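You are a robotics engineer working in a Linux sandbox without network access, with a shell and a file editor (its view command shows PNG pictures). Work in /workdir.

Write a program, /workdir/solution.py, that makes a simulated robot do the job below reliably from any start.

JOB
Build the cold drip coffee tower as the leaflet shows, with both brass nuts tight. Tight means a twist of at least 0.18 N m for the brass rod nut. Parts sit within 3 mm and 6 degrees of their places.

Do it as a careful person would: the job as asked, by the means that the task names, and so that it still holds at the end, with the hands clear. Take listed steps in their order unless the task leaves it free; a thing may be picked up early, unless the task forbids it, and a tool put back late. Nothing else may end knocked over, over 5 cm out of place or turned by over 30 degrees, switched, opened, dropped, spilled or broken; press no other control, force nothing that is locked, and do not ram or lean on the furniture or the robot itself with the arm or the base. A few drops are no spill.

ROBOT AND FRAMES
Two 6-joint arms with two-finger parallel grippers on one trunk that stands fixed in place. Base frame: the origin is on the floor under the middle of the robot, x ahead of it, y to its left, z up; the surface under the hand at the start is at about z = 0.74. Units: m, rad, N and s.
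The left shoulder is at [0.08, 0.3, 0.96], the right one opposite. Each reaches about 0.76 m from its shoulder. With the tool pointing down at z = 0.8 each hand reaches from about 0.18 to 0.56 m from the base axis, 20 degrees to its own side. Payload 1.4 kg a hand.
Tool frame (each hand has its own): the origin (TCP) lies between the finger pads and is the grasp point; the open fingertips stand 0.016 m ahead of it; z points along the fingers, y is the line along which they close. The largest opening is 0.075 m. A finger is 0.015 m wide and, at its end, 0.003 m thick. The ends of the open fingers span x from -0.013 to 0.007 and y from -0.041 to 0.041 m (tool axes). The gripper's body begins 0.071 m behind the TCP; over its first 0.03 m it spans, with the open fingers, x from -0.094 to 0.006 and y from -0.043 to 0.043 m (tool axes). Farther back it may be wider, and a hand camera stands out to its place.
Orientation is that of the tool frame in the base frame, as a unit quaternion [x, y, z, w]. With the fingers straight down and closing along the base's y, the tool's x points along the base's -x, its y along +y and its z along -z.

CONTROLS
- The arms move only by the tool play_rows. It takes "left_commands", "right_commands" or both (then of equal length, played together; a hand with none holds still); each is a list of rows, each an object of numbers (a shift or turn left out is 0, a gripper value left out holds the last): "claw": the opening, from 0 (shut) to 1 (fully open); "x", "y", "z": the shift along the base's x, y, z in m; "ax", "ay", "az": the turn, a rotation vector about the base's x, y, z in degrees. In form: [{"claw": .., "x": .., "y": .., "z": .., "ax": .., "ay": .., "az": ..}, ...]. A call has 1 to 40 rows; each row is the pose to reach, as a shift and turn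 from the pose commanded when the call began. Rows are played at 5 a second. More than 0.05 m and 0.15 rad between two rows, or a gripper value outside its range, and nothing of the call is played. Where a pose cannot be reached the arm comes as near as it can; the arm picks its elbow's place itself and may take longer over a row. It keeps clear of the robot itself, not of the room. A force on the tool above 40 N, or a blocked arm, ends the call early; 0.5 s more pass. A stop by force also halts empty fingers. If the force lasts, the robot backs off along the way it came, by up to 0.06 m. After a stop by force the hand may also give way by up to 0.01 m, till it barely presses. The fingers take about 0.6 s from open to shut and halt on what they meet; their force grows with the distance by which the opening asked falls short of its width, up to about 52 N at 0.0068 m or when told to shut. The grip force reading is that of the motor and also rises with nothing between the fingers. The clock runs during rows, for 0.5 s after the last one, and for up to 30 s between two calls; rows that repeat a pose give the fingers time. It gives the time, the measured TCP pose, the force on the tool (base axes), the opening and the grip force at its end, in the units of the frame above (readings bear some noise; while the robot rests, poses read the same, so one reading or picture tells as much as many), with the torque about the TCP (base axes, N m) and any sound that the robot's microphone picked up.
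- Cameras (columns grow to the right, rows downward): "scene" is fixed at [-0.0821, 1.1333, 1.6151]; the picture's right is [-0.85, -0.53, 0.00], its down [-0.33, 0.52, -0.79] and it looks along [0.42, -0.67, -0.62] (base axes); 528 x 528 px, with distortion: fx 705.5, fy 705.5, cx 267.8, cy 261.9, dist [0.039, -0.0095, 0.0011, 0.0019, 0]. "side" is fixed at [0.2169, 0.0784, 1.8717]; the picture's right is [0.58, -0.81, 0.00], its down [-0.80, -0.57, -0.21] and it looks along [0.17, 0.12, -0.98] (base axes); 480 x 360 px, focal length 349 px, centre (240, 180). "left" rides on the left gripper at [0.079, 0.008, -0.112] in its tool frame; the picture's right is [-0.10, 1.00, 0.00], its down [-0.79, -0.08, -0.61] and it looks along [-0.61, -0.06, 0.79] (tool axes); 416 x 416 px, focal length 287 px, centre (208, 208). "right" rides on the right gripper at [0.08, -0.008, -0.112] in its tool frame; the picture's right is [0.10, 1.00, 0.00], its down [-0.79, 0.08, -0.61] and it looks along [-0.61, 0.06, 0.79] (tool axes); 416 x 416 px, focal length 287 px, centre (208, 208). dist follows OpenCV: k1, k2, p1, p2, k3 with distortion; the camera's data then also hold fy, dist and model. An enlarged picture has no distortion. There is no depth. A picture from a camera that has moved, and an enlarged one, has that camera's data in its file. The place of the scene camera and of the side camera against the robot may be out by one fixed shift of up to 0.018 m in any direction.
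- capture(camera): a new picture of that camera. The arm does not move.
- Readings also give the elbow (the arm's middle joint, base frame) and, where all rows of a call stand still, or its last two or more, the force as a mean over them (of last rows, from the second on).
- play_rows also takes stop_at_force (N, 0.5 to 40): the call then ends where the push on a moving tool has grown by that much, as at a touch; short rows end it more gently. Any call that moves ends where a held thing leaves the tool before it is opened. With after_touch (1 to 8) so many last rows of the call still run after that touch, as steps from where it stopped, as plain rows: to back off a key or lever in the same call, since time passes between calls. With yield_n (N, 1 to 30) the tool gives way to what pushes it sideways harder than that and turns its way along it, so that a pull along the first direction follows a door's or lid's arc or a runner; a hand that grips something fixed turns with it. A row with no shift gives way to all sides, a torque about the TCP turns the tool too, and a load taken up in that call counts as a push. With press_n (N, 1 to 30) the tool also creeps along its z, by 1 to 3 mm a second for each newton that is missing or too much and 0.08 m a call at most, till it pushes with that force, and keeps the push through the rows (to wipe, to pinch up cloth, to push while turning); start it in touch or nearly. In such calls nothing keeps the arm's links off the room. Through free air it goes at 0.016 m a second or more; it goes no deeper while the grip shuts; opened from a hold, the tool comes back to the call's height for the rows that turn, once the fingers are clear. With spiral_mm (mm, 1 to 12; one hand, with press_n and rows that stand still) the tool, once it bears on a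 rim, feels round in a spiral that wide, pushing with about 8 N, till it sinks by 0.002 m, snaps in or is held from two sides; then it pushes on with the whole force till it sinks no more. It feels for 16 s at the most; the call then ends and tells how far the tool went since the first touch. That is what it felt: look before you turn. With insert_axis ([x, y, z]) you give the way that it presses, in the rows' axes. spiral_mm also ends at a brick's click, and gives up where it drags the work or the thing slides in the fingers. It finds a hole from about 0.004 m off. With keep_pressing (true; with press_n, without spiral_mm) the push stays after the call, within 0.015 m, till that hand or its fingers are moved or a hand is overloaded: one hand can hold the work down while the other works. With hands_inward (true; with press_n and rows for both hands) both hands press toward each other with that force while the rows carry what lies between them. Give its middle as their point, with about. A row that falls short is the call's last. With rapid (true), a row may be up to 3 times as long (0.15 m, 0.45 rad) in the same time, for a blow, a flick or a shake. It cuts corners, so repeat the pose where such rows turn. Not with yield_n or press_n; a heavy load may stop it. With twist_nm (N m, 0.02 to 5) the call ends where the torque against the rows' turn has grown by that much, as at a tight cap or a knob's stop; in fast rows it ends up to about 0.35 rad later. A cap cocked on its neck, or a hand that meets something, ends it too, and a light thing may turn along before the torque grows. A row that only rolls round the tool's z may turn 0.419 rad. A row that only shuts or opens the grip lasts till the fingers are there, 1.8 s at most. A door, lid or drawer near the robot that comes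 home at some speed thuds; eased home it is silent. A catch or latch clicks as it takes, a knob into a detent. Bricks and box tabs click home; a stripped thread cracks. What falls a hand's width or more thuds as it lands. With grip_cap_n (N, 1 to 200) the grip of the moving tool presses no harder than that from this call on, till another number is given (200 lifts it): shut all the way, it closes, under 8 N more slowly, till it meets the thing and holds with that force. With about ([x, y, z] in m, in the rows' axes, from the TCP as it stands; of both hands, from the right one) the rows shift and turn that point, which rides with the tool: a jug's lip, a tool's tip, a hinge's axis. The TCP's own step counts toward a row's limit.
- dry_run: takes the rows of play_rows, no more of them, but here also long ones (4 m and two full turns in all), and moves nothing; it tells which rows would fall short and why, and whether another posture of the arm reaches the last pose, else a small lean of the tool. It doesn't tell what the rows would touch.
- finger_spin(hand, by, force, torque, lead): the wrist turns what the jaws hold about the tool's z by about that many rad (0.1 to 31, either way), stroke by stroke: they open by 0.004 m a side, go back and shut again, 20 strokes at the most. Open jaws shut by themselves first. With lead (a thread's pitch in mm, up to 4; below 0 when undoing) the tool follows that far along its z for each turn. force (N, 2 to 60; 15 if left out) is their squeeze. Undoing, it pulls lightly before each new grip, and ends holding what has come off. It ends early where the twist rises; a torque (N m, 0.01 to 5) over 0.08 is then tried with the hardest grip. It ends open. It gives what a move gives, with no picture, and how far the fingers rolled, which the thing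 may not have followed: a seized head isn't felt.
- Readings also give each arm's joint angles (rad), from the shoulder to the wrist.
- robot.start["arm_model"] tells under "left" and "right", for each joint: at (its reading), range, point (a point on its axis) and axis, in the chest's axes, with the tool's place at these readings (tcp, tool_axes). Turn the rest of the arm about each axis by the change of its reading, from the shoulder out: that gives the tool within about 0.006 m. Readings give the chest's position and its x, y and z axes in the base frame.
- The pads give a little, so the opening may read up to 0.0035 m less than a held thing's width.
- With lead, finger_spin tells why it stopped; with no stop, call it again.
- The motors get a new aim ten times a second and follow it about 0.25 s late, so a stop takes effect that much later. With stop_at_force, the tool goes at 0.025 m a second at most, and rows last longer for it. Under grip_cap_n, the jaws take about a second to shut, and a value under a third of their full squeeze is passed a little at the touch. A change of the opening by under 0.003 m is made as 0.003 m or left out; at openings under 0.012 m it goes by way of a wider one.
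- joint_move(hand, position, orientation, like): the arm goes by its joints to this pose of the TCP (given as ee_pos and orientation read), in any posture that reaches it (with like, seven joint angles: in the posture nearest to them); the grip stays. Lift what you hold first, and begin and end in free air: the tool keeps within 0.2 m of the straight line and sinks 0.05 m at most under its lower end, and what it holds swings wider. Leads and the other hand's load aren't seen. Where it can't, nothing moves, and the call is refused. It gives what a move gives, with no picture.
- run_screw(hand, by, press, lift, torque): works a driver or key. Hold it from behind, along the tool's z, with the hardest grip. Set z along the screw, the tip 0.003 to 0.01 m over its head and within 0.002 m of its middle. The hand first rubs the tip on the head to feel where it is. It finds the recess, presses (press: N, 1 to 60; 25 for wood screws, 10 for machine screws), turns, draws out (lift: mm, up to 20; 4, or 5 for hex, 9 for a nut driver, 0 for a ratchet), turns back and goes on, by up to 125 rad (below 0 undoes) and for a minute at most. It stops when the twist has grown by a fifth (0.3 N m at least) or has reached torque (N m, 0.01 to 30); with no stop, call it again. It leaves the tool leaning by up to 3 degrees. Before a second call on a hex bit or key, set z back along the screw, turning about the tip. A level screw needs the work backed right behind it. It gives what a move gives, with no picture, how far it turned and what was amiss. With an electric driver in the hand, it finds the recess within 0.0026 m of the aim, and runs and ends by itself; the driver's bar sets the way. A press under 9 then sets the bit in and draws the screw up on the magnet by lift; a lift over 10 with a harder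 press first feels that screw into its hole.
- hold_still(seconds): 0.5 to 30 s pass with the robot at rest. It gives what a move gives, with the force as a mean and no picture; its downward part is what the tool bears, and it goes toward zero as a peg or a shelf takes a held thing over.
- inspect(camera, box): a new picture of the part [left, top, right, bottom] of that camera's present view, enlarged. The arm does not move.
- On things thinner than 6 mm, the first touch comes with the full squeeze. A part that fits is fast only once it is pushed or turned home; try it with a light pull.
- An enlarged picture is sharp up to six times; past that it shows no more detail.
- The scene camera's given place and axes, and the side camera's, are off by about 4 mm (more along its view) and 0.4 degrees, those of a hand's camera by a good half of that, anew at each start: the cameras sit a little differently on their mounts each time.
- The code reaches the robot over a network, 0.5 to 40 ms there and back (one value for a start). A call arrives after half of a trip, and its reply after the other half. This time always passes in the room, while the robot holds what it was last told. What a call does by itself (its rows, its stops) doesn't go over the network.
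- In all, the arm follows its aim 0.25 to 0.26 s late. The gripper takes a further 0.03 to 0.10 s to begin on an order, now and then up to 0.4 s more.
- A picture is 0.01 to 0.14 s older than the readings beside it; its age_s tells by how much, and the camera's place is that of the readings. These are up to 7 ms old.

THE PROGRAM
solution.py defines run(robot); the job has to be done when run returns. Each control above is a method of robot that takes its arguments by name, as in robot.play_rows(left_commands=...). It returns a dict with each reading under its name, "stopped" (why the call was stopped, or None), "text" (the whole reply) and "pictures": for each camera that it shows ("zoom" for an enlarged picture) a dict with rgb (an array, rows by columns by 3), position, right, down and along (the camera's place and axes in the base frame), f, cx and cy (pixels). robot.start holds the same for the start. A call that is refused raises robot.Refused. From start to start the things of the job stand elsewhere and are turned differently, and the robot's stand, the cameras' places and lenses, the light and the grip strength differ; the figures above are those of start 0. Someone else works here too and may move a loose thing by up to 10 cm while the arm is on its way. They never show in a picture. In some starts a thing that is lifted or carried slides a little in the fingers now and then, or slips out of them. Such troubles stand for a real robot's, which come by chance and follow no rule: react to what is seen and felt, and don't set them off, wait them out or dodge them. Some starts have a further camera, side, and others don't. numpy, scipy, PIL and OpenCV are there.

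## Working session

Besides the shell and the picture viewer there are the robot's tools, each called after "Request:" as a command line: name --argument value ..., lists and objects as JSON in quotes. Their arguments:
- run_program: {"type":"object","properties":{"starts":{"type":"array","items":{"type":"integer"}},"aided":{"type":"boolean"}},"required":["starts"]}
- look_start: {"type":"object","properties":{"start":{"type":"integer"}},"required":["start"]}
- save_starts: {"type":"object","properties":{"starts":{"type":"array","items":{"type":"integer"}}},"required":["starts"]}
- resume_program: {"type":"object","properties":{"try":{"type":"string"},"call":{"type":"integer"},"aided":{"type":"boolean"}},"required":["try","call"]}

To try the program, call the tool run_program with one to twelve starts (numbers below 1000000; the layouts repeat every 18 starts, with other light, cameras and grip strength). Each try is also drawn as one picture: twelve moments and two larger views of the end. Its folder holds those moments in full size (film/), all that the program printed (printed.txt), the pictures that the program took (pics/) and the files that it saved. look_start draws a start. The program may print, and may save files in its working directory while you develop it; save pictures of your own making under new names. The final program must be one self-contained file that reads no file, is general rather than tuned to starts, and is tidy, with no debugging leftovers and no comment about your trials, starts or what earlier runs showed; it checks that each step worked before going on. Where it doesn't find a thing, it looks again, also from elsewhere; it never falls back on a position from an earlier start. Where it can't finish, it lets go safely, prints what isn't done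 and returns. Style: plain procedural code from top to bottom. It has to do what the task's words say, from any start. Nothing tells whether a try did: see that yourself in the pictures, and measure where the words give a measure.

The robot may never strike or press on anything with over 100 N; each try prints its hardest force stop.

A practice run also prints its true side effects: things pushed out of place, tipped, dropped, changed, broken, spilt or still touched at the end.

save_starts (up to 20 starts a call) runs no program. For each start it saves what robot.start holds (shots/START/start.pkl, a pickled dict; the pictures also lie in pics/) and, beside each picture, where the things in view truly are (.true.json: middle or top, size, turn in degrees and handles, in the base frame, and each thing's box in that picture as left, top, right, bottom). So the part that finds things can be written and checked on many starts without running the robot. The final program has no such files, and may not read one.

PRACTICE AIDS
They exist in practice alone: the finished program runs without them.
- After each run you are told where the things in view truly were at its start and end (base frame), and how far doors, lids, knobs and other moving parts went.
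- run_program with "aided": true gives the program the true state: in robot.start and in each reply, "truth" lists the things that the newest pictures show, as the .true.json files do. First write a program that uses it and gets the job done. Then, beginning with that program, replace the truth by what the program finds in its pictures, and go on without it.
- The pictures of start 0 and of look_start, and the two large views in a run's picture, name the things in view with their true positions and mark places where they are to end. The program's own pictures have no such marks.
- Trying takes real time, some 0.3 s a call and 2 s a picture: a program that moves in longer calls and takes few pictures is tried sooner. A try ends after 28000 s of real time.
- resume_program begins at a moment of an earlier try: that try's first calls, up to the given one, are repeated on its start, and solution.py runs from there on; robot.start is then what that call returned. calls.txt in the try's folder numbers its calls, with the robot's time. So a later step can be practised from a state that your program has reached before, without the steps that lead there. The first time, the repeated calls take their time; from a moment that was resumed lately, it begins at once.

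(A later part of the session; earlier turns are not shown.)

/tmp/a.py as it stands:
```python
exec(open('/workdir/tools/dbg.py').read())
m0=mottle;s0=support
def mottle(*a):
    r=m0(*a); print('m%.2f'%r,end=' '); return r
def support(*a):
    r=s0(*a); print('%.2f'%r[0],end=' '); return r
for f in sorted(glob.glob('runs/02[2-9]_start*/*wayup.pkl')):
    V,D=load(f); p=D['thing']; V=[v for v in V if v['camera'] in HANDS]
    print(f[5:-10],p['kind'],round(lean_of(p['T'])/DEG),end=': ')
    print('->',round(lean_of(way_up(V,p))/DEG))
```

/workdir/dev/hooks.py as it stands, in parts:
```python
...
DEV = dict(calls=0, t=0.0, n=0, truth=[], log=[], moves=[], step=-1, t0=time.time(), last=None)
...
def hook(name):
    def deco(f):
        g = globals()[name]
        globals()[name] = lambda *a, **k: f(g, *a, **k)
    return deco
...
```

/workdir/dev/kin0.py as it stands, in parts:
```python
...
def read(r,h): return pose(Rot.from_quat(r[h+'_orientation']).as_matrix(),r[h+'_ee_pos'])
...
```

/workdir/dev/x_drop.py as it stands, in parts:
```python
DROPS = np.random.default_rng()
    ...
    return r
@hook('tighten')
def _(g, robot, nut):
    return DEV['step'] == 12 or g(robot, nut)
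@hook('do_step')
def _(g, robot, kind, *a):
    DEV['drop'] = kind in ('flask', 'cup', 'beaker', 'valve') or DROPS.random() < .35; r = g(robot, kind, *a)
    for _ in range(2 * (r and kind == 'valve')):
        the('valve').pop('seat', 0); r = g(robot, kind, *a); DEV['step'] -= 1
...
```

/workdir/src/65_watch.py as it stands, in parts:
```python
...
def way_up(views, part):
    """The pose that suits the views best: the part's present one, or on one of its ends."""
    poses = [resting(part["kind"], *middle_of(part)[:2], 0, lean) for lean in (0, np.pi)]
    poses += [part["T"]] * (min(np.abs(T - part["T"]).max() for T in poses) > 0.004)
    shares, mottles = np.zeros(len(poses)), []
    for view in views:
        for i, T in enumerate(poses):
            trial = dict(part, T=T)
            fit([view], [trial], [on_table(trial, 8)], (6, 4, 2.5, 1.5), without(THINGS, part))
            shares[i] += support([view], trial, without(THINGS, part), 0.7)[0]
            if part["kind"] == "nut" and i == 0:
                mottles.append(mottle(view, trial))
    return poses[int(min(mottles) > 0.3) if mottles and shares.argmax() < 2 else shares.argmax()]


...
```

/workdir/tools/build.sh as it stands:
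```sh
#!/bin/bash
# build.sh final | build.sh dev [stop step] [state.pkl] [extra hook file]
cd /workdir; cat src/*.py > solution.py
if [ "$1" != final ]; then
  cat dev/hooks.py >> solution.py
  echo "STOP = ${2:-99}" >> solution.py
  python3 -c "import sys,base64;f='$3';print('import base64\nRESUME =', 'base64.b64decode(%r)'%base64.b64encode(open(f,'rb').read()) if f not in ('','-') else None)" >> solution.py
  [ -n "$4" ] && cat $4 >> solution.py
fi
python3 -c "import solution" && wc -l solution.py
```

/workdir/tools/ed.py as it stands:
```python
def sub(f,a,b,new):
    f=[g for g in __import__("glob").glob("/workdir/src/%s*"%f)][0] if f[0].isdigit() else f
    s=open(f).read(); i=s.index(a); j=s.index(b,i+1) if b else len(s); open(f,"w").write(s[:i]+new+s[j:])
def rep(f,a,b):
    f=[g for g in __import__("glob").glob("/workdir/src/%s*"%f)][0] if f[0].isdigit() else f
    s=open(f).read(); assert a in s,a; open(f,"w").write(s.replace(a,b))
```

```bash
cd /workdir && cat > /tmp/e.py <<'E'
exec(open('/workdir/tools/ed.py').read())
rep('65','''    poses += [part["T"]] * (min(np.abs(T - part["T"]).max() for T in poses) > 0.004)
''','''    if min(np.abs((T - part["T"])[:3, 2:]).max() for T in poses) > 0.004:
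        poses.append(part["T"])
''')
rep('65','''"""The pose that suits the views best: the part's present one, or on one of its ends."""''','''"""The pose that suits the views best: on either end, or else the one that the part was found in."""''')
E
python3 /tmp/e.py;python3 /tmp/a.py
```

```text
022_start4/v0114 nut 0: 0.69 m0.03 0.48 0.78 m0.06 0.57 -> 0
022_start5/v0114 lid 0: 0.47 0.87 0.48 0.82 -> 180
022_start5/v0166 lid 180: 0.51 0.88 0.47 0.83 -> 180
022_start5/v0200 lid 0: 0.78 0.53 0.78 0.47 -> 0
024_start39/v1003 nut 0: 0.00 m0.02 0.00 0.96 m0.05 0.81 -> 0
027_start72/v0602 spreader 0: 0.97 0.54 0.91 0.44 -> 0
027_start72/v0912 nut 0: 0.96 m0.08 0.85 0.96 m0.04 0.89 -> 0
027_start72/v1340 lid 0: 0.82 0.77 0.94 0.59 -> 0
027_start74/v0684 spreader 0: 0.95 0.44 0.86 0.41 -> 0
027_start74/v1291 nut 0: 1.00 m0.03 0.81 0.79 m0.20 0.56 -> 0
027_start78/v0807 spreader 0: 0.87 0.63 0.87 0.46 -> 0
027_start78/v1106 nut 0: 1.00 m0.03 0.76 -> 0
027_start85/v0900 spreader 0: 0.99 0.44 1.00 0.45 -> 0
028_start91/v0519 spreader 0: 0.97 0.43 0.87 0.42 -> 0
029_start103/v0590 spreader 0: 1.00 0.40 -> 0
029_start103/v0882 nut 0: 0.96 m0.85 0.94 0.69 m0.85 0.70 -> 180
029_start103/v0944 nut 0: 0.98 m0.03 0.81 0.62 m0.55 0.47 -> 0
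029_start103/v1209 nut 0: 0.98 m0.04 0.89 1.00 m0.09 0.81 -> 0
029_start104/v0874 nut 180: 0.72 m0.86 0.74 0.98 m0.68 1.00 -> 180
029_start104/v0910 nut 90: 0.50 m0.20 0.33 0.86 0.47 m0.76 0.48 0.94 -> 90
029_start104/v1170 nut 0: 0.98 m0.06 0.89 0.65 m0.07 0.47 -> 0
029_start104/v1620 lid 0: 0.73 0.41 0.00 0.00 -> 0
029_start94/v0661 spreader 0: 1.00 0.53 1.00 0.75 -> 0
029_start94/v0719 spreader 0: 1.00 0.50 0.95 0.65 -> 0
029_start94/v1324 nut 180: 0.89 m0.85 1.00 0.88 m0.86 0.98 -> 180
029_start94/v1362 nut 90: 0.65 m0.26 0.50 0.93 0.41 m0.73 0.39 0.91 -> 90
029_start95/v0801 nut 180: 0.92 m0.85 0.93 0.92 m0.88 0.91 -> 180
029_start95/v0832 nut 90: 0.60 m0.65 0.44 0.89 0.45 m0.78 0.37 0.94 -> 90
029_start95/v0863 nut 90: 0.57 m0.64 0.40 0.95 0.64 m0.57 0.55 0.94 -> 90
029_start95/v0899 nut 90: 0.61 m0.37 0.46 0.89 0.43 m0.65 0.30 0.85 -> 90
029_start98/v1100 nut 180: 0.94 m0.88 0.98 -> 180
029_start98/v1131 nut 0: 0.96 m0.04 0.80 0.94 m0.32 0.87 -> 0
```

```bash
cd /workdir && python3 - <<'E'
exec(open('/workdir/tools/ed.py').read())
rep('65','min(mottles) > 0.3','min(mottles) > 0.5')
s=open('dev/x_drop.py').read()
s=s[:s.index("@hook('tighten')")]+'''@hook('do_step')
def _(g, robot, kind, *a):
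    DEV['drop'] = kind == 'flask' or (DEV['step'] == 11 and DROPS.random() < .6); return g(robot, kind, *a)
'''
open('dev/x_drop2.py','w').write(s)
E
cp -r src /tmp/src_030; tools/build.sh dev 99 - dev/x_drop2.py
```

```text
2567 solution.py
```

Request:
run_program --starts '[102,105,109,112,116,119,121,125]' --aided true

```text
start 102: the program ran to its end; ended at 2466 s after 1335 calls; force stops 0; side effects: none; picture: runs/030_start102/film.png
truly, at the start (base frame, m): cork mat middle [0.58, -0.062, 0.744], turned -151.0 degrees; red banded beaker middle [0.541, -0.534, 0.772], turned 66.0 degrees; long wooden spindle middle [0.332, 0.265, 0.784], turned -89.0 degrees; short wooden spindle middle [0.358, 0.168, 0.771], turned -119.0 degrees; wooden yoke middle [0.516, 0.179, 0.745], turned 103.0 degrees; long wooden spindle middle [0.575, -0.163, 0.784], turned 37.0 degrees; short wooden spindle middle [0.298, -0.285, 0.771], turned -162.0 degrees; wooden yoke middle [0.423, -0.245, 0.745], turned -103.0 degrees; green banded grounds cup middle [0.442, 0.33, 0.768], turned -71.0 degrees; blue banded water flask middle [0.7, 0.225, 0.783], turned 103.0 degrees; steel stem sieve middle [0.256, -0.175, 0.761], turned -64.0 degrees; white drip spreader middle [0.548, -0.259, 0.747], turned 69.0 degrees; blue drip valve middle [0.578, -0.362, 0.792], turned 73.0 degrees; wooden flask lid middle [0.566, 0.368, 0.747], turned 20.0 degrees; brass rod nut middle [0.308, -0.06, 0.748], turned 9.0 degrees; brass rod nut middle [0.303, 0.113, 0.748], turned 117.0 degrees
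truly, at the end (base frame, m): cork mat middle [0.452, -0.04, 0.764], turned -131.0 degrees; red banded beaker middle [0.451, -0.039, 0.801], turned 88.0 degrees; long wooden spindle middle [0.453, 0.03, 0.804], turned -123.0 degrees; short wooden spindle middle [0.453, 0.03, 0.889], turned -143.0 degrees; wooden yoke middle [0.451, -0.039, 0.853], turned 89.0 degrees; long wooden spindle middle [0.45, -0.109, 0.804], turned 44.0 degrees; short wooden spindle middle [0.45, -0.109, 0.889], turned -148.0 degrees; wooden yoke middle [0.451, -0.04, 0.925], turned -91.0 degrees; green banded grounds cup middle [0.451, -0.039, 0.87], turned -151.0 degrees; blue banded water flask middle [0.451, -0.039, 0.957], turned 151.0 degrees; steel stem sieve middle [0.451, -0.038, 0.867], turned -27.0 degrees; white drip spreader middle [0.451, -0.038, 0.899], turned 104.0 degrees; blue drip valve middle [0.451, -0.039, 0.97], turned 115.0 degrees; wooden flask lid middle [0.451, -0.039, 1.001], turned -32.0 degrees; brass rod nut middle [0.451, -0.11, 0.938], turned 0.0 degrees; brass rod nut middle [0.453, 0.03, 0.938], turned 18.0 degrees
step 15 1335  2466 end real 3906 cpu 481 mem 400

start 105: the program ran to its end; ended at 384 s after 204 calls; force stops 0; side effects: none; picture: runs/030_start105/film.png
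truly, at the start (base frame, m): cork mat middle [0.77, 0.404, 0.744], turned -161.0 degrees; red banded beaker middle [0.677, -0.45, 0.772], turned -125.0 degrees; long wooden spindle middle [0.709, 0.175, 0.784], turned 0.0 degrees; short wooden spindle middle [0.535, 0.412, 0.771], turned 174.0 degrees; wooden yoke middle [0.593, 0.262, 0.745], turned 94.0 degrees; long wooden spindle middle [0.535, -0.334, 0.784], turned 172.0 degrees; short wooden spindle middle [0.46, -0.352, 0.771], turned 43.0 degrees; wooden yoke middle [0.643, -0.205, 0.745], turned 75.0 degrees; green banded grounds cup middle [0.485, -0.043, 0.768], turned -122.0 degrees; blue banded water flask middle [0.476, 0.093, 0.783], turned -175.0 degrees; steel stem sieve middle [0.472, -0.163, 0.761], turned -13.0 degrees; white drip spreader middle [0.473, -0.249, 0.747], turned 142.0 degrees; blue drip valve middle [0.567, -0.453, 0.792], turned 54.0 degrees; wooden flask lid middle [0.455, 0.281, 0.747], turned -123.0 degrees; brass rod nut middle [0.715, 0.119, 0.748], turned 5.0 degrees; brass rod nut middle [0.469, 0.167, 0.748], turned 84.0 degrees
truly, at the end (base frame, m): cork mat middle [0.795, 0.408, 0.744], turned 178.0 degrees; red banded beaker middle [0.677, -0.45, 0.772], turned -125.0 degrees; long wooden spindle middle [0.512, 0.329, 0.784], turned 31.0 degrees; short wooden spindle middle [0.535, 0.412, 0.771], turned 174.0 degrees; wooden yoke middle [0.593, 0.262, 0.745], turned 94.0 degrees; long wooden spindle middle [0.535, -0.334, 0.784], turned 172.0 degrees; short wooden spindle middle [0.46, -0.352, 0.771], turned 43.0 degrees; wooden yoke middle [0.643, -0.205, 0.745], turned 75.0 degrees; green banded grounds cup middle [0.412, -0.123, 0.768], turned -129.0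 degrees; blue banded water flask middle [0.457, 0.4, 0.783], turned -137.0 degrees; steel stem sieve middle [0.472, -0.163, 0.761], turned -13.0 degrees; white drip spreader middle [0.473, -0.249, 0.747], turned 142.0 degrees; blue drip valve middle [0.567, -0.453, 0.792], turned 54.0 degrees; wooden flask lid middle [0.455, 0.281, 0.747], turned -123.0 degrees; brass rod nut middle [0.405, 0.123, 0.748], turned -8.0 degrees; brass rod nut middle [0.469, 0.167, 0.748], turned 84.0 degrees
Not done: mat, beaker, long, long, yoke, cup, sieve, spreader, short, short, yoke, nut, nut, flask, valve, lid
step 0  204   384 end real 566 cpu 153 mem 327

start 109: the program ran to its end; ended at 2490 s after 1471 calls; force stops 0; side effects: none; picture: runs/030_start109/film.png
truly, at the start (base frame, m): cork mat middle [0.338, -0.002, 0.744], turned -73.0 degrees; red banded beaker middle [0.508, -0.578, 0.772], turned -11.0 degrees; long wooden spindle middle [0.629, 0.201, 0.784], turned -93.0 degrees; short wooden spindle middle [0.491, 0.236, 0.771], turned 106.0 degrees; wooden yoke middle [0.543, 0.064, 0.745], turned -78.0 degrees; long wooden spindle middle [0.786, -0.529, 0.784], turned -64.0 degrees; short wooden spindle middle [0.59, -0.482, 0.771], turned -74.0 degrees; wooden yoke middle [0.391, -0.327, 0.745], turned -158.0 degrees; green banded grounds cup middle [0.413, 0.125, 0.768], turned 120.0 degrees; blue banded water flask middle [0.689, 0.15, 0.783], turned -176.0 degrees; steel stem sieve middle [0.553, -0.289, 0.761], turned -153.0 degrees; white drip spreader middle [0.615, -0.41, 0.747], turned -120.0 degrees; blue drip valve middle [0.418, -0.617, 0.792], turned 126.0 degrees; wooden flask lid middle [0.32, 0.24, 0.747], turned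 85.0 degrees; brass rod nut middle [0.592, -0.09, 0.748], turned 45.0 degrees; brass rod nut middle [0.427, 0.0, 0.748], turned -1.0 degrees
truly, at the end (base frame, m): cork mat middle [0.503, -0.14, 0.764], turned -114.0 degrees; red banded beaker middle [0.504, -0.141, 0.801], turned 19.0 degrees; long wooden spindle middle [0.504, -0.07, 0.804], turned -153.0 degrees; short wooden spindle middle [0.504, -0.071, 0.889], turned 71.0 degrees; wooden yoke middle [0.504, -0.141, 0.853], turned -90.0 degrees; long wooden spindle middle [0.504, -0.211, 0.804], turned -58.0 degrees; short wooden spindle middle [0.504, -0.21, 0.889], turned -44.0 degrees; wooden yoke middle [0.504, -0.141, 0.925], turned -90.0 degrees; green banded grounds cup middle [0.504, -0.141, 0.87], turned 72.0 degrees; blue banded water flask middle [0.503, -0.141, 0.957], turned -116.0 degrees; steel stem sieve middle [0.506, -0.141, 0.867], turned -135.0 degrees; white drip spreader middle [0.504, -0.141, 0.899], turned -72.0 degrees; blue drip valve middle [0.504, -0.141, 0.97], turned -174.0 degrees; wooden flask lid middle [0.504, -0.142, 1.001], turned 36.0 degrees; brass rod nut middle [0.505, -0.21, 0.938], turned 127.0 degrees; brass rod nut middle [0.504, -0.07, 0.938], turned -60.0 degrees
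step 15 1471  2490 end real 3828 cpu 412 mem 400

start 112: the program ran to its end; ended at 2250 s after 1274 calls; force stops 0; side effects: none; picture: runs/030_start112/film.png
truly, at the start (base frame, m): cork mat middle [0.515, 0.509, 0.744], turned -33.0 degrees; red banded beaker middle [0.545, -0.423, 0.772], turned -155.0 degrees; long wooden spindle middle [0.559, 0.327, 0.784], turned -139.0 degrees; short wooden spindle middle [0.553, 0.134, 0.771], turned 12.0 degrees; wooden yoke middle [0.557, 0.228, 0.745], turned -9.0 degrees; long wooden spindle middle [0.41, -0.263, 0.784], turned 108.0 degrees; short wooden spindle middle [0.618, -0.226, 0.771], turned 131.0 degrees; wooden yoke middle [0.483, -0.171, 0.745], turned -94.0 degrees; green banded grounds cup middle [0.319, 0.286, 0.768], turned 165.0 degrees; blue banded water flask middle [0.746, 0.312, 0.783], turned 34.0 degrees; steel stem sieve middle [0.356, 0.162, 0.761], turned -134.0 degrees; white drip spreader middle [0.351, -0.358, 0.747], turned 71.0 degrees; blue drip valve middle [0.555, -0.184, 0.792], turned -88.0 degrees; wooden flask lid middle [0.398, 0.47, 0.747], turned -145.0 degrees; brass rod nut middle [0.348, 0.073, 0.748], turned 174.0 degrees; brass rod nut middle [0.347, -0.007, 0.748], turned -112.0 degrees
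truly, at the end (base frame, m): cork mat middle [0.457, 0.06, 0.764], turned -70.0 degrees; red banded beaker middle [0.456, 0.061, 0.801], turned -145.0 degrees; long wooden spindle middle [0.458, 0.131, 0.804], turned -166.0 degrees; short wooden spindle middle [0.457, 0.13, 0.889], turned 1.0 degrees; wooden yoke middle [0.456, 0.06, 0.925], turned -91.0 degrees; long wooden spindle middle [0.454, -0.01, 0.804], turned 122.0 degrees; short wooden spindle middle [0.455, -0.01, 0.889], turned 148.0 degrees; wooden yoke middle [0.455, 0.06, 0.853], turned -91.0 degrees; green banded grounds cup middle [0.454, 0.061, 0.87], turned 128.0 degrees; blue banded water flask middle [0.455, 0.06, 0.957], turned -87.0 degrees; steel stem sieve middle [0.453, 0.061, 0.867], turned -142.0 degrees; white drip spreader middle [0.453, 0.06, 0.899], turned 125.0 degrees; blue drip valve middle [0.455, 0.06, 0.97], turned -59.0 degrees; wooden flask lid middle [0.455, 0.06, 1.001], turned 159.0 degrees; brass rod nut middle [0.458, 0.13, 0.938], turned 173.0 degrees; brass rod nut middle [0.455, -0.009, 0.938], turned -97.0 degrees
step 15 1274  2250 end real 3734 cpu 377 mem 337

start 116: the program ran to its end; ended at 2125 s after 1144 calls; force stops 0; side effects: ct flask on the floor; picture: runs/030_start116/film.png
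truly, at the start (base frame, m): cork mat middle [0.588, 0.456, 0.744], turned -148.0 degrees; red banded beaker middle [0.461, -0.422, 0.772], turned 109.0 degrees; long wooden spindle middle [0.354, 0.452, 0.784], turned 69.0 degrees; short wooden spindle middle [0.584, 0.344, 0.771], turned -7.0 degrees; wooden yoke middle [0.451, 0.311, 0.745], turned -92.0 degrees; long wooden spindle middle [0.593, -0.133, 0.784], turned -130.0 degrees; short wooden spindle middle [0.286, -0.23, 0.771], turned 58.0 degrees; wooden yoke middle [0.469, -0.179, 0.745], turned -84.0 degrees; green banded grounds cup middle [0.581, 0.554, 0.768], turned -152.0 degrees; blue banded water flask middle [0.56, 0.237, 0.783], turned 28.0 degrees; steel stem sieve middle [0.589, -0.067, 0.761], turned 83.0 degrees; white drip spreader middle [0.287, -0.343, 0.747], turned 68.0 degrees; blue drip valve middle [0.667, -0.38, 0.792], turned 163.0 degrees; wooden flask lid middle [0.283, 0.299, 0.747], turned -130.0 degrees; brass rod nut middle [0.297, 0.079, 0.748], turned 166.0 degrees; brass rod nut middle [0.296, 0.187, 0.748], turned 111.0 degrees
truly, at the end (base frame, m): cork mat middle [0.455, 0.06, 0.764], turned -175.0 degrees; red banded beaker middle [0.455, 0.059, 0.801], turned 126.0 degrees; long wooden spindle middle [0.456, 0.13, 0.804], turned -13.0 degrees; short wooden spindle middle [0.456, 0.13, 0.889], turned -50.0 degrees; wooden yoke middle [0.454, 0.059, 0.853], turned -91.0 degrees; long wooden spindle middle [0.453, -0.01, 0.804], turned -121.0 degrees; short wooden spindle middle [0.453, -0.011, 0.889], turned 83.0 degrees; wooden yoke middle [0.454, 0.06, 0.925], turned -91.0 degrees; green banded grounds cup middle [0.455, 0.059, 0.87], turned -178.0 degrees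; blue banded water flask middle [0.399, 0.416, 0.028], turned -126.0 degrees; steel stem sieve middle [0.454, 0.059, 0.867], turned 88.0 degrees; white drip spreader middle [0.455, 0.059, 0.899], turned 175.0 degrees; blue drip valve middle [0.667, -0.38, 0.792], turned 163.0 degrees; wooden flask lid middle [0.283, 0.299, 0.747], turned -130.0 degrees; brass rod nut middle [0.453, -0.01, 0.938], turned 147.0 degrees; brass rod nut middle [0.456, 0.13, 0.938], turned 91.0 degrees
Not done: flask, valve, lid
step 13 1144  2125 end real 3546 cpu 355 mem 404

start 119: the program ran to its end; ended at 2348 s after 1367 calls; force stops 0; side effects: none; picture: runs/030_start119/film.png
truly, at the start (base frame, m): cork mat middle [0.323, -0.055, 0.744], turned -15.0 degrees; red banded beaker middle [0.268, -0.459, 0.772], turned 13.0 degrees; long wooden spindle middle [0.579, 0.208, 0.784], turned 99.0 degrees; short wooden spindle middle [0.586, 0.01, 0.771], turned -17.0 degrees; wooden yoke middle [0.469, 0.251, 0.745], turned 82.0 degrees; long wooden spindle middle [0.363, -0.311, 0.784], turned 19.0 degrees; short wooden spindle middle [0.675, -0.41, 0.771], turned 13.0 degrees; wooden yoke middle [0.622, -0.288, 0.745], turned -54.0 degrees; green banded grounds cup middle [0.275, -0.205, 0.768], turned -45.0 degrees; blue banded water flask middle [0.481, 0.075, 0.783], turned -113.0 degrees; steel stem sieve middle [0.438, -0.29, 0.761], turned -28.0 degrees; white drip spreader middle [0.405, -0.492, 0.747], turned 155.0 degrees; blue drip valve middle [0.519, -0.492, 0.792], turned 43.0 degrees; wooden flask lid middle [0.367, 0.39, 0.747], turned -123.0 degrees; brass rod nut middle [0.279, 0.132, 0.748], turned 47.0 degrees; brass rod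 nut middle [0.395, 0.111, 0.748], turned -68.0 degrees
truly, at the end (base frame, m): cork mat middle [0.453, -0.09, 0.764], turned -56.0 degrees; red banded beaker middle [0.453, -0.09, 0.801], turned 73.0 degrees; long wooden spindle middle [0.452, -0.019, 0.804], turned 76.0 degrees; short wooden spindle middle [0.451, -0.02, 0.889], turned 6.0 degrees; wooden yoke middle [0.453, -0.09, 0.925], turned 91.0 degrees; long wooden spindle middle [0.454, -0.159, 0.804], turned 43.0 degrees; short wooden spindle middle [0.454, -0.16, 0.889], turned 42.0 degrees; wooden yoke middle [0.452, -0.089, 0.853], turned 91.0 degrees; green banded grounds cup middle [0.453, -0.09, 0.87], turned 16.0 degrees; blue banded water flask middle [0.453, -0.09, 0.957], turned 63.0 degrees; steel stem sieve middle [0.452, -0.089, 0.867], turned 4.0 degrees; white drip spreader middle [0.452, -0.089, 0.899], turned -151.0 degrees; blue drip valve middle [0.454, -0.09, 0.97], turned 96.0 degrees; wooden flask lid middle [0.454, -0.091, 1.001], turned 165.0 degrees; brass rod nut middle [0.452, -0.02, 0.938], turned 32.0 degrees; brass rod nut middle [0.454, -0.16, 0.938], turned -93.0 degrees
step 15 1367  2348 end real 3720 cpu 411 mem 395

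start 121: the program ran to its end; ended at 2651 s after 1610 calls; force stops 0; side effects: none; picture: runs/030_start121/film.png
truly, at the start (base frame, m): cork mat middle [0.337, 0.055, 0.744], turned 102.0 degrees; red banded beaker middle [0.396, -0.216, 0.772], turned 11.0 degrees; long wooden spindle middle [0.607, 0.333, 0.784], turned -41.0 degrees; short wooden spindle middle [0.585, 0.27, 0.771], turned 85.0 degrees; wooden yoke middle [0.376, 0.338, 0.745], turned 111.0 degrees; long wooden spindle middle [0.733, -0.379, 0.784], turned -98.0 degrees; short wooden spindle middle [0.632, -0.189, 0.771], turned -105.0 degrees; wooden yoke middle [0.493, -0.35, 0.745], turned -91.0 degrees; green banded grounds cup middle [0.418, 0.155, 0.768], turned -20.0 degrees; blue banded water flask middle [0.516, 0.349, 0.783], turned 132.0 degrees; steel stem sieve middle [0.612, -0.042, 0.761], turned 11.0 degrees; white drip spreader middle [0.387, -0.482, 0.747], turned 136.0 degrees; blue drip valve middle [0.347, -0.371, 0.792], turned 46.0 degrees; wooden flask lid middle [0.612, 0.495, 0.747], turned -73.0 degrees; brass rod nut middle [0.315, 0.175, 0.748], turned -150.0 degrees; brass rod nut middle [0.413, -0.078, 0.748], turned -99.0 degrees
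truly, at the end (base frame, m): cork mat middle [0.504, 0.01, 0.764], turned 53.0 degrees; red banded beaker middle [0.503, 0.01, 0.801], turned -6.0 degrees; long wooden spindle middle [0.505, 0.08, 0.804], turned -63.0 degrees; short wooden spindle middle [0.505, 0.08, 0.889], turned 66.0 degrees; wooden yoke middle [0.504, 0.01, 0.853], turned 90.0 degrees; long wooden spindle middle [0.504, -0.06, 0.804], turned -65.0 degrees; short wooden spindle middle [0.503, -0.06, 0.889], turned -82.0 degrees; wooden yoke middle [0.504, 0.01, 0.925], turned -91.0 degrees; green banded grounds cup middle [0.503, 0.009, 0.87], turned -70.0 degrees; blue banded water flask middle [0.503, 0.01, 0.957], turned -155.0 degrees; steel stem sieve middle [0.502, 0.008, 0.867], turned -1.0 degrees; white drip spreader middle [0.502, 0.009, 0.899], turned -145.0 degrees; blue drip valve middle [0.503, 0.011, 0.97], turned 79.0 degrees; wooden flask lid middle [0.504, 0.011, 1.001], turned -123.0 degrees; brass rod nut middle [0.505, 0.08, 0.938], turned -165.0 degrees; brass rod nut middle [0.504, -0.06, 0.938], turned -103.0 degrees
step 15 1610  2651 end real 4153 cpu 401 mem 400

start 125: the program ran to its end; ended at 2718 s after 1536 calls; force stops 0; side effects: none; picture: runs/030_start125/film.png
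truly, at the start (base frame, m): cork mat middle [0.262, -0.058, 0.744], turned 57.0 degrees; red banded beaker middle [0.312, -0.517, 0.772], turned -81.0 degrees; long wooden spindle middle [0.524, 0.028, 0.784], turned -34.0 degrees; short wooden spindle middle [0.767, 0.141, 0.771], turned -174.0 degrees; wooden yoke middle [0.424, 0.068, 0.745], turned -94.0 degrees; long wooden spindle middle [0.635, -0.262, 0.784], turned 98.0 degrees; short wooden spindle middle [0.488, -0.435, 0.771], turned 35.0 degrees; wooden yoke middle [0.579, -0.594, 0.745], turned 57.0 degrees; green banded grounds cup middle [0.395, 0.287, 0.768], turned -109.0 degrees; blue banded water flask middle [0.621, 0.067, 0.783], turned 75.0 degrees; steel stem sieve middle [0.357, -0.25, 0.761], turned -59.0 degrees; white drip spreader middle [0.397, -0.463, 0.747], turned -2.0 degrees; blue drip valve middle [0.585, -0.079, 0.792], turned -19.0 degrees; wooden flask lid middle [0.499, 0.286, 0.747], turned -93.0 degrees; brass rod nut middle [0.373, -0.385, 0.748], turned -132.0 degrees; brass rod nut middle [0.548, -0.218, 0.748], turned 55.0 degrees
truly, at the end (base frame, m): cork mat middle [0.454, -0.14, 0.764], turned -5.0 degrees; red banded beaker middle [0.454, -0.14, 0.801], turned -39.0 degrees; long wooden spindle middle [0.455, -0.07, 0.804], turned -49.0 degrees; short wooden spindle middle [0.454, -0.071, 0.889], turned 161.0 degrees; wooden yoke middle [0.454, -0.141, 0.925], turned -90.0 degrees; long wooden spindle middle [0.455, -0.211, 0.804], turned 122.0 degrees; short wooden spindle middle [0.454, -0.21, 0.889], turned 69.0 degrees; wooden yoke middle [0.454, -0.141, 0.853], turned 90.0 degrees; green banded grounds cup middle [0.454, -0.141, 0.87], turned -162.0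 degrees; blue banded water flask middle [0.454, -0.14, 0.957], turned 174.0 degrees; steel stem sieve middle [0.454, -0.141, 0.867], turned -47.0 degrees; white drip spreader middle [0.454, -0.142, 0.899], turned 46.0 degrees; blue drip valve middle [0.454, -0.139, 0.97], turned -62.0 degrees; wooden flask lid middle [0.455, -0.14, 1.001], turned 147.0 degrees; brass rod nut middle [0.455, -0.21, 0.938], turned -87.0 degrees; brass rod nut middle [0.455, -0.07, 0.938], turned 57.0 degrees
step 15 1536  2718 end real 4000 cpu 454 mem 399
```

```bash
cd /workdir && cat runs/030_start105/log.txt | cut -c1-220 | head -150
```

```text
  60    88 stock before ['leaflet', 'nut'] base 0.85 yoke 0.96 yoke 0.91 long 0.99 long 0.98 shor 0.99 shor 0.97 lid 0.87 mat 0.98 spre 0.82 valv 0.80 flas 0.72 beak 0.71 cup 0.87 nut 0.96 siev 0.88 real 195
  60    88 stock after []
  75   164 stock before [] base 0.86 yoke 0.95 yoke 0.92 long 0.99 long 0.99 shor 0.99 shor 0.97 lid 0.87 mat 0.98 spre 0.82 valv 0.81 flas 0.76 beak 0.77 cup 0.88 nut 0.97 siev 0.86 leaf 0.44 nut 0.84 real 339
  75   164 stock after []
  75   164 cal left [ 18.5   7.4  -1.1  20.1 -11.5 -27.7   4.7   3.8  -1.3   0.4 -12.3   0.2   1.6   0.7  -2.8   1.    1.6  -0.3  14.5  -0.5  24.5]
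  75   164 cal right [  5.9  16.6 -13.4 -59.1 -52.3   7.7  -4.9  -4.5   2.3  -5.3 -16.3   0.1   1.6   0.1   0.    2.1   3.9   0.   18.1  -8.3  48.5]
  75   164 base (array([613.9,  23.3]), np.float64(91.3)) (array([806.8, -49. ]), np.float64(-2.6)) ['scene', 'side']
  75   164 ==== STEP 0 ('mat', 'base', 0, 20, 24, 24) real 366
  75   164 plan mat [772.3 423.5 740. ] None 0.7s
  78   189  refit mat 2 [ 396.5 -166.9    0. ] lean [0. 0.] yaw -91.3 moved [-0.4 -0.   0.   0.   0.   0. ] le 1.00/1.0 [ 2.  -0.6 -1.4] sc 0.98/0.8 [-0.   0.1  0.1]
  80   191  refit mat 1 [ 397.2 -163.7    0. ] lean [0. 0.] yaw -91.3 moved [-3.3  0.7  0.   0.   0.   0. ] le 1.00/1.0 [ 0.3 -0.1 -1. ]
  81   193  poise True 1 [-0.   0.5  0.  -0.   0.3 -0. ] h 7.1 el 0.56
  82   194  dip True 1 -1.7 dq [ 1  2 19 -2  0  1] lag [  4  32  10 -13   8 -11]
  83   199  opening (0, 20) 0.0 42.3
  84   202 pick False
  84   202 draw_nearer True
  88   205  found True [796.3 428.8 744.5] [0. 0. 1.] 0.97
  88   205 find_again True
  88   205 search_for True
  88   205 RECOVER mat True [796.3 428.8 744.5] 0 true [0.795, 0.408, 0.744] 0
  88   205 plan mat [796.3 428.8 740. ] None 0.7s
  88   205 draw_nearer False
  88   205 plan cup [494.2 -32.4 740. ] ('right', 'tilt 25', False) 9.3s
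  94   223  refit cup 2 [-52.7 121.1   0. ] lean [0. 0.] yaw -91.4 moved [-0.1  0.   0.   0.   0.   0. ] ri 0.88/1.0 [ 2.  -0.3 -0.3] sc 0.88/0.8 [-0.  -0.1 -0.1] si 1.00/0.1 [-0.  0.  0.]
  96   226  refit cup 1 [-52.7 120.6   0. ] lean [0. 0.] yaw -91.4 moved [ 0.5 -0.1  0.   0.   0.   0. ] ri 0.89/1.0 [ 1.2  0.7 -0.1]
  99   230  poise True 3 [ 0.4 -0.5  0.  -0.1 -0.1 -0. ] h 2.7 el 1.37
 102   234  dip True 3 0.3 dq [-1  5  0  1  0  0] lag [ -5  30   5   5 -13  -7]
 103   236  opening (0, 25) 0.053 21.9
 104   238 pick True
 107   241  refit cup 2 [-131.2  195.7   31.3] lean [ 0.4 -0.7] yaw -99.2 moved [-0.9  0.3  0.5  0.1 -0.1  0. ] ri 0.98/0.7 [-0.   0.5  0.3] sc 0.90/0.3 [0.  0.1 0.1]
 108   243  poise True 1 [-0.5 -2.4  0.  -0.2  0.  -0.5] h 4.9 el 1.93
 110   243  refit cup 2 [-131.4  189.8   18.7] lean [-0.1  0.5] yaw -99.3 moved [-0.2 -0.2 -0.8 -0.   0.1 -0. ] ri 0.98/0.7 [-0.2  0.3 -0.4] sc 0.91/0.3 [0.  0.1 0. ]
 113   248  dip True 2 0.7 dq [0 6 0 0 0 0] lag [  5  25  -2   6 -11  -6]
 113   248  lower True 3 [-3.8 -2.2  0.7 -0.5  0.6  0.1] F [-2.8, -0.7, 2.7]
 115   250  opening (0.064,) 0.064 0.1
 116   251 put True
 118   251  refit cup 2 [-132.8  194.     0.7] lean [-0.1  0.1] yaw -98.6 moved [-3.2 -2.8  0.7  0.1 -0.1 -0. ] ri 0.90/1.0 [-0.1  0.4  0.3] sc 0.90/0.7 [0.  0.1 0. ]
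 118   251  TRUTH green banded grounds cup [0.412, -0.123, 0.768] [0.74, 0.796] 0 -129.0
 118   251 seated True
 118   251 plan mat [796.3 428.8 740. ] None 1.3s
 119   258 draw_nearer False
 119   258 plan flask [482.1 104.2 740. ] ('left', 'tilt 25', False) 5.5s
 123   269  found False [473.7 179.1 748. ] [0. 0. 1.] 0.00
 123   269 find_again False
 123   269  refit flask 2 [ 83.8 130.    0. ] lean [0. 0.] yaw -91.3 moved [-0.1 -0.3  0.   0.   0.   0. ] le 0.85/1.0 [ 0.8 -0.3 -1.1] sc 0.79/0.8 [-0.  -0.1 -0.1] si 0.54/0.2 [-0.1  0.3 -0.1]
 125   271  refit flask 1 [ 83.  130.1   0. ] lean [0. 0.] yaw -91.2 moved [-0.  -0.5  0.   0.   0.   0. ] le 0.88/1.0 [ 0.7 -0.2 -1. ]
 126   273  poise True 1 [ 0.2  0.7  0.   0.2 -0.  -0.1] h 5.0 el 1.68
 128   276  dip True 2 -0.4 dq [ 1 12  0  0  2  0] lag [  4  26   7   3  -8 -12]
 129   278  opening (0, 25) 0.055 26.8
 130   280 pick True
 134   284  refit flask 2 [391.9 147.8  28.9] lean [ 0.1 -1. ] yaw -53.4 moved [ 1.5 -0.7 -0.4  0.  -0.2  0. ] le 0.90/0.7 [ 1.1 -0.1 -0.3] sc 0.62/0.4 [ 0.1 -0.2 -0.1] si 1.00/0.1 [-0.1 -0.1 -0. ]
 135   286  poise True 1 [-0.4 -0.2  0.  -0.1 -0.  -0. ] h 5.8 el 1.93
 138   286  refit flask 2 [392.8 141.4  20.1] lean [0.1 1.1] yaw -53.1 moved [ 0.  -0.6 -0.2 -0.2 -0.2 -0. ] le 0.94/0.7 [ 0.5 -0.4 -0.5] sc 0.59/0.4 [ 0.1 -0.2 -0.1] si 1.00/0.0 [-0.1 -0.2 -0.1]
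 141   291  dip True 2 0.9 dq [0 5 0 0 0 0] lag [ -5  25   2  -1 -11  -8]
 141   291  lower True 3 [-4.6 -2.   0.9 -0.4  0.9 -0.1] F [-3.3, -0.2, 3.0]
 143   293  opening (0.066,) 0.066 0.0
 144   295 put True
 147   295  refit flask 2 [392.7 148.6   0.9] lean [-0.2  0.4] yaw -53.1 moved [-4.6 -0.3  0.9  0.2 -0.4  0. ] le 0.83/1.0 [ 0.8  0.3 -0.2] sc 0.86/0.9 [ 0.1 -0.1 -0. ] si 0.80/0.5 [-0.1 -0.2 -0. ]
 147   295  TRUTH blue banded water flask [0.457, 0.4, 0.783] [0.74, 0.826] 0 -137.0
 147   295 seated True
 147   295 plan mat [796.3 428.8 740. ] None 0.9s
 147   295 draw_nearer False
 147   295 plan nut [722.4 135.3 740. ] None 3.6s
 147   295 draw_nearer False
 147   295 plan long [715.  192.2 740. ] ('left', 'tilt 52', False) 3.8s
 151   308  refit long 2 [ 166.3 -104.9    0. ] lean [0. 0.] yaw -91.3 moved [-0.1 -0.   0.   0.   0.   0. ] le 1.00/0.6 [1.4 0.4 0.1] sc 0.97/1.0 [-0.1  0.1  0.1] si 0.95/0.2 [ 0.  -0.1  0. ]
 153   310  refit long 1 [ 166.6 -105.2    0. ] lean [0. 0.] yaw -91.3 moved [0.3 0.3 0.  0.  0.  0. ] le 0.99/0.7 [ 1.2 -1.3 -0.2]
 154   312  poise True 1 [ 0.4  0.7  0.  -0.1  0.1  0.2] h 7.2 el 1.04
 156   314  dip True 2 -2.6 dq [ 0 15  2 -2  2  0] lag [  5  28   9   3 -11  11]
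 157   316  opening (0, 48) 0.0234 42.7
 158   318 pick True
 161   321  refit long 2 [321.   91.8  31.4] lean [ 0.7 -1.2] yaw -68.3 moved [ 0.2 -1.9  0.  -0.4  0.7 -0. ] le 1.00/0.8 [ 1.1 -1.5 -0.2] sc 0.98/0.5 [ 0.1 -0.1 -0. ]
 162   323  poise True 1 [-1.8  0.2  0.   0.1  0.3 -0.1] h 4.9 el 2.27
 164   323  refit long 2 [323.8  89.1  19.3] lean [-0.1  0.4] yaw -68.7 moved [ 0.1  1.5 -0.1 -0.1  0.  -0. ] le 1.00/0.8 [ 1.2  0.  -0.3] sc 0.97/0.5 [ 0.1 -0.1 -0.1]
 165   325  opening (0, 12) 0.0238 13.8
 168   329  dip True 2 0.1 dq [ 1  9  0 -2  0  0] lag [-4 20  4  3 -7 -8]
 168   329  lower True 4 [-3.1 -0.6  0.1  0.   0.7 -0. ] F [-3.2, 1.0, 2.5]
 170   331  opening (0.036000000000000004,) 0.0358 0.0
 171   333 put True
 173   333  refit long 2 [320.9  93.1   0.2] lean [-0.  -0.1] yaw -68.6 moved [-3.4 -1.1  0.2  0.   0.1 -0. ] le 0.93/0.5 [ 0.9 -0.5 -0. ] sc 0.89/0.8 [ 0.1 -0.1 -0.1]
 173   333  TRUTH long wooden spindle [0.512, 0.329, 0.784] [0.74, 0.828] 0 31.0
 173   333 seated True
 173   333 plan mat [796.3 428.8 740. ] None 1.5s
 173   333 draw_nearer False
 173   333 plan nut [722.4 135.3 740. ] ('left', 'tilt 52', False) 4.5s
 176   342  refit nut 2 [ 109.6 -111.2    0. ] lean [0. 0.] yaw -91.3 moved [0.2 0.3 0.  0.  0.  0. ] le 0.96/1.0 [ 3.   0.1 -0.3] sc 1.00/0.9 [-0.   0.1  0.1]
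 178   344  refit nut 1 [ 111.6 -109.4    0. ] lean [0. 0.] yaw -91.3 moved [-1.9  2.   0.   0.   0.   0. ] le 0.69/1.0 [ 0.2 -0.1 -0.1]
 179   345  poise True 1 [ 0.3  0.3  0.  -0.1 -0.   0.1] h 6.8 el 0.88
 183   350  dip True 4 -2.7 dq [ 0 14  0  0  0  0] lag [ 5 35  6  6  8 10]
 184   352  opening (0, 25) 0.0246 27.0
 185   355 pick True
 188   362  refit nut 2 [116.2 204.1  31.5] lean [-0.6 -2.7] yaw -104.8 moved [-0.4  0.4 -0.7  0.5  1.9  0. ] le 0.89/0.7 [ 1.2 -0.2 -0.4] sc 0.89/0.3 [ 0.  0. -0.]
 190   365  poise True 2 [-0.8  0.5  0.   0.3  0.5  0.1] h 4.4 el 2.61
 192   365  refit nut 2 [113.7 198.1  18.9] lean [-0.1  1.2] yaw -104.8 moved [ 0.  -0.3 -0.   0.2 -1.   0. ] le 0.95/0.7 [ 0.7 -0.5 -0.4] sc 0.89/0.3 [ 0.  0. -0.]
 194   369  dip True 1 0.7 dq [ 0 12  1 -1  0  0] lag [ 5 19  7 -8 11 -5]
 194   369  lower True 2 [-1.5  1.4  0.7  0.3  0.9  0.3] F [0.3, -0.6, 4.1]
 196   371  opening (0.036000000000000004,) 0.0356 0.0
 197   373 put True
 199   373  refit nut 2 [113.5 201.1  -0.1] lean [-1.   0.9] yaw -104.7 moved [-2.  -1.1 -0.1  1.  -0.8 -0. ] le 0.89/1.0 [-0.2 -1.6 -0.4] sc 1.00/1.0 [-0.   0.1  0. ]
 202   373 find_tower False
 202   373  refit nut 2 [114.  199.8  -0.1] lean [-1.   0.9] yaw -104.9 moved [-2.1 -1.1 -0.1  1.  -0.8 -0. ] le 0.89/1.0 [-0.1 -1.6 -0.4] sc 1.00/1.0 [-0.   0.1  0. ]
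 202   373  TRUTH brass rod nut [0.405, 0.123, 0.748] [0.74, 0.756] 0 -8.0
 202   373 seated True
 202   373 plan mat [796.3 428.8 740. ] None 0.8s
 202   373 draw_nearer False
 204   384 end real 566 cpu 153 mem 327
```

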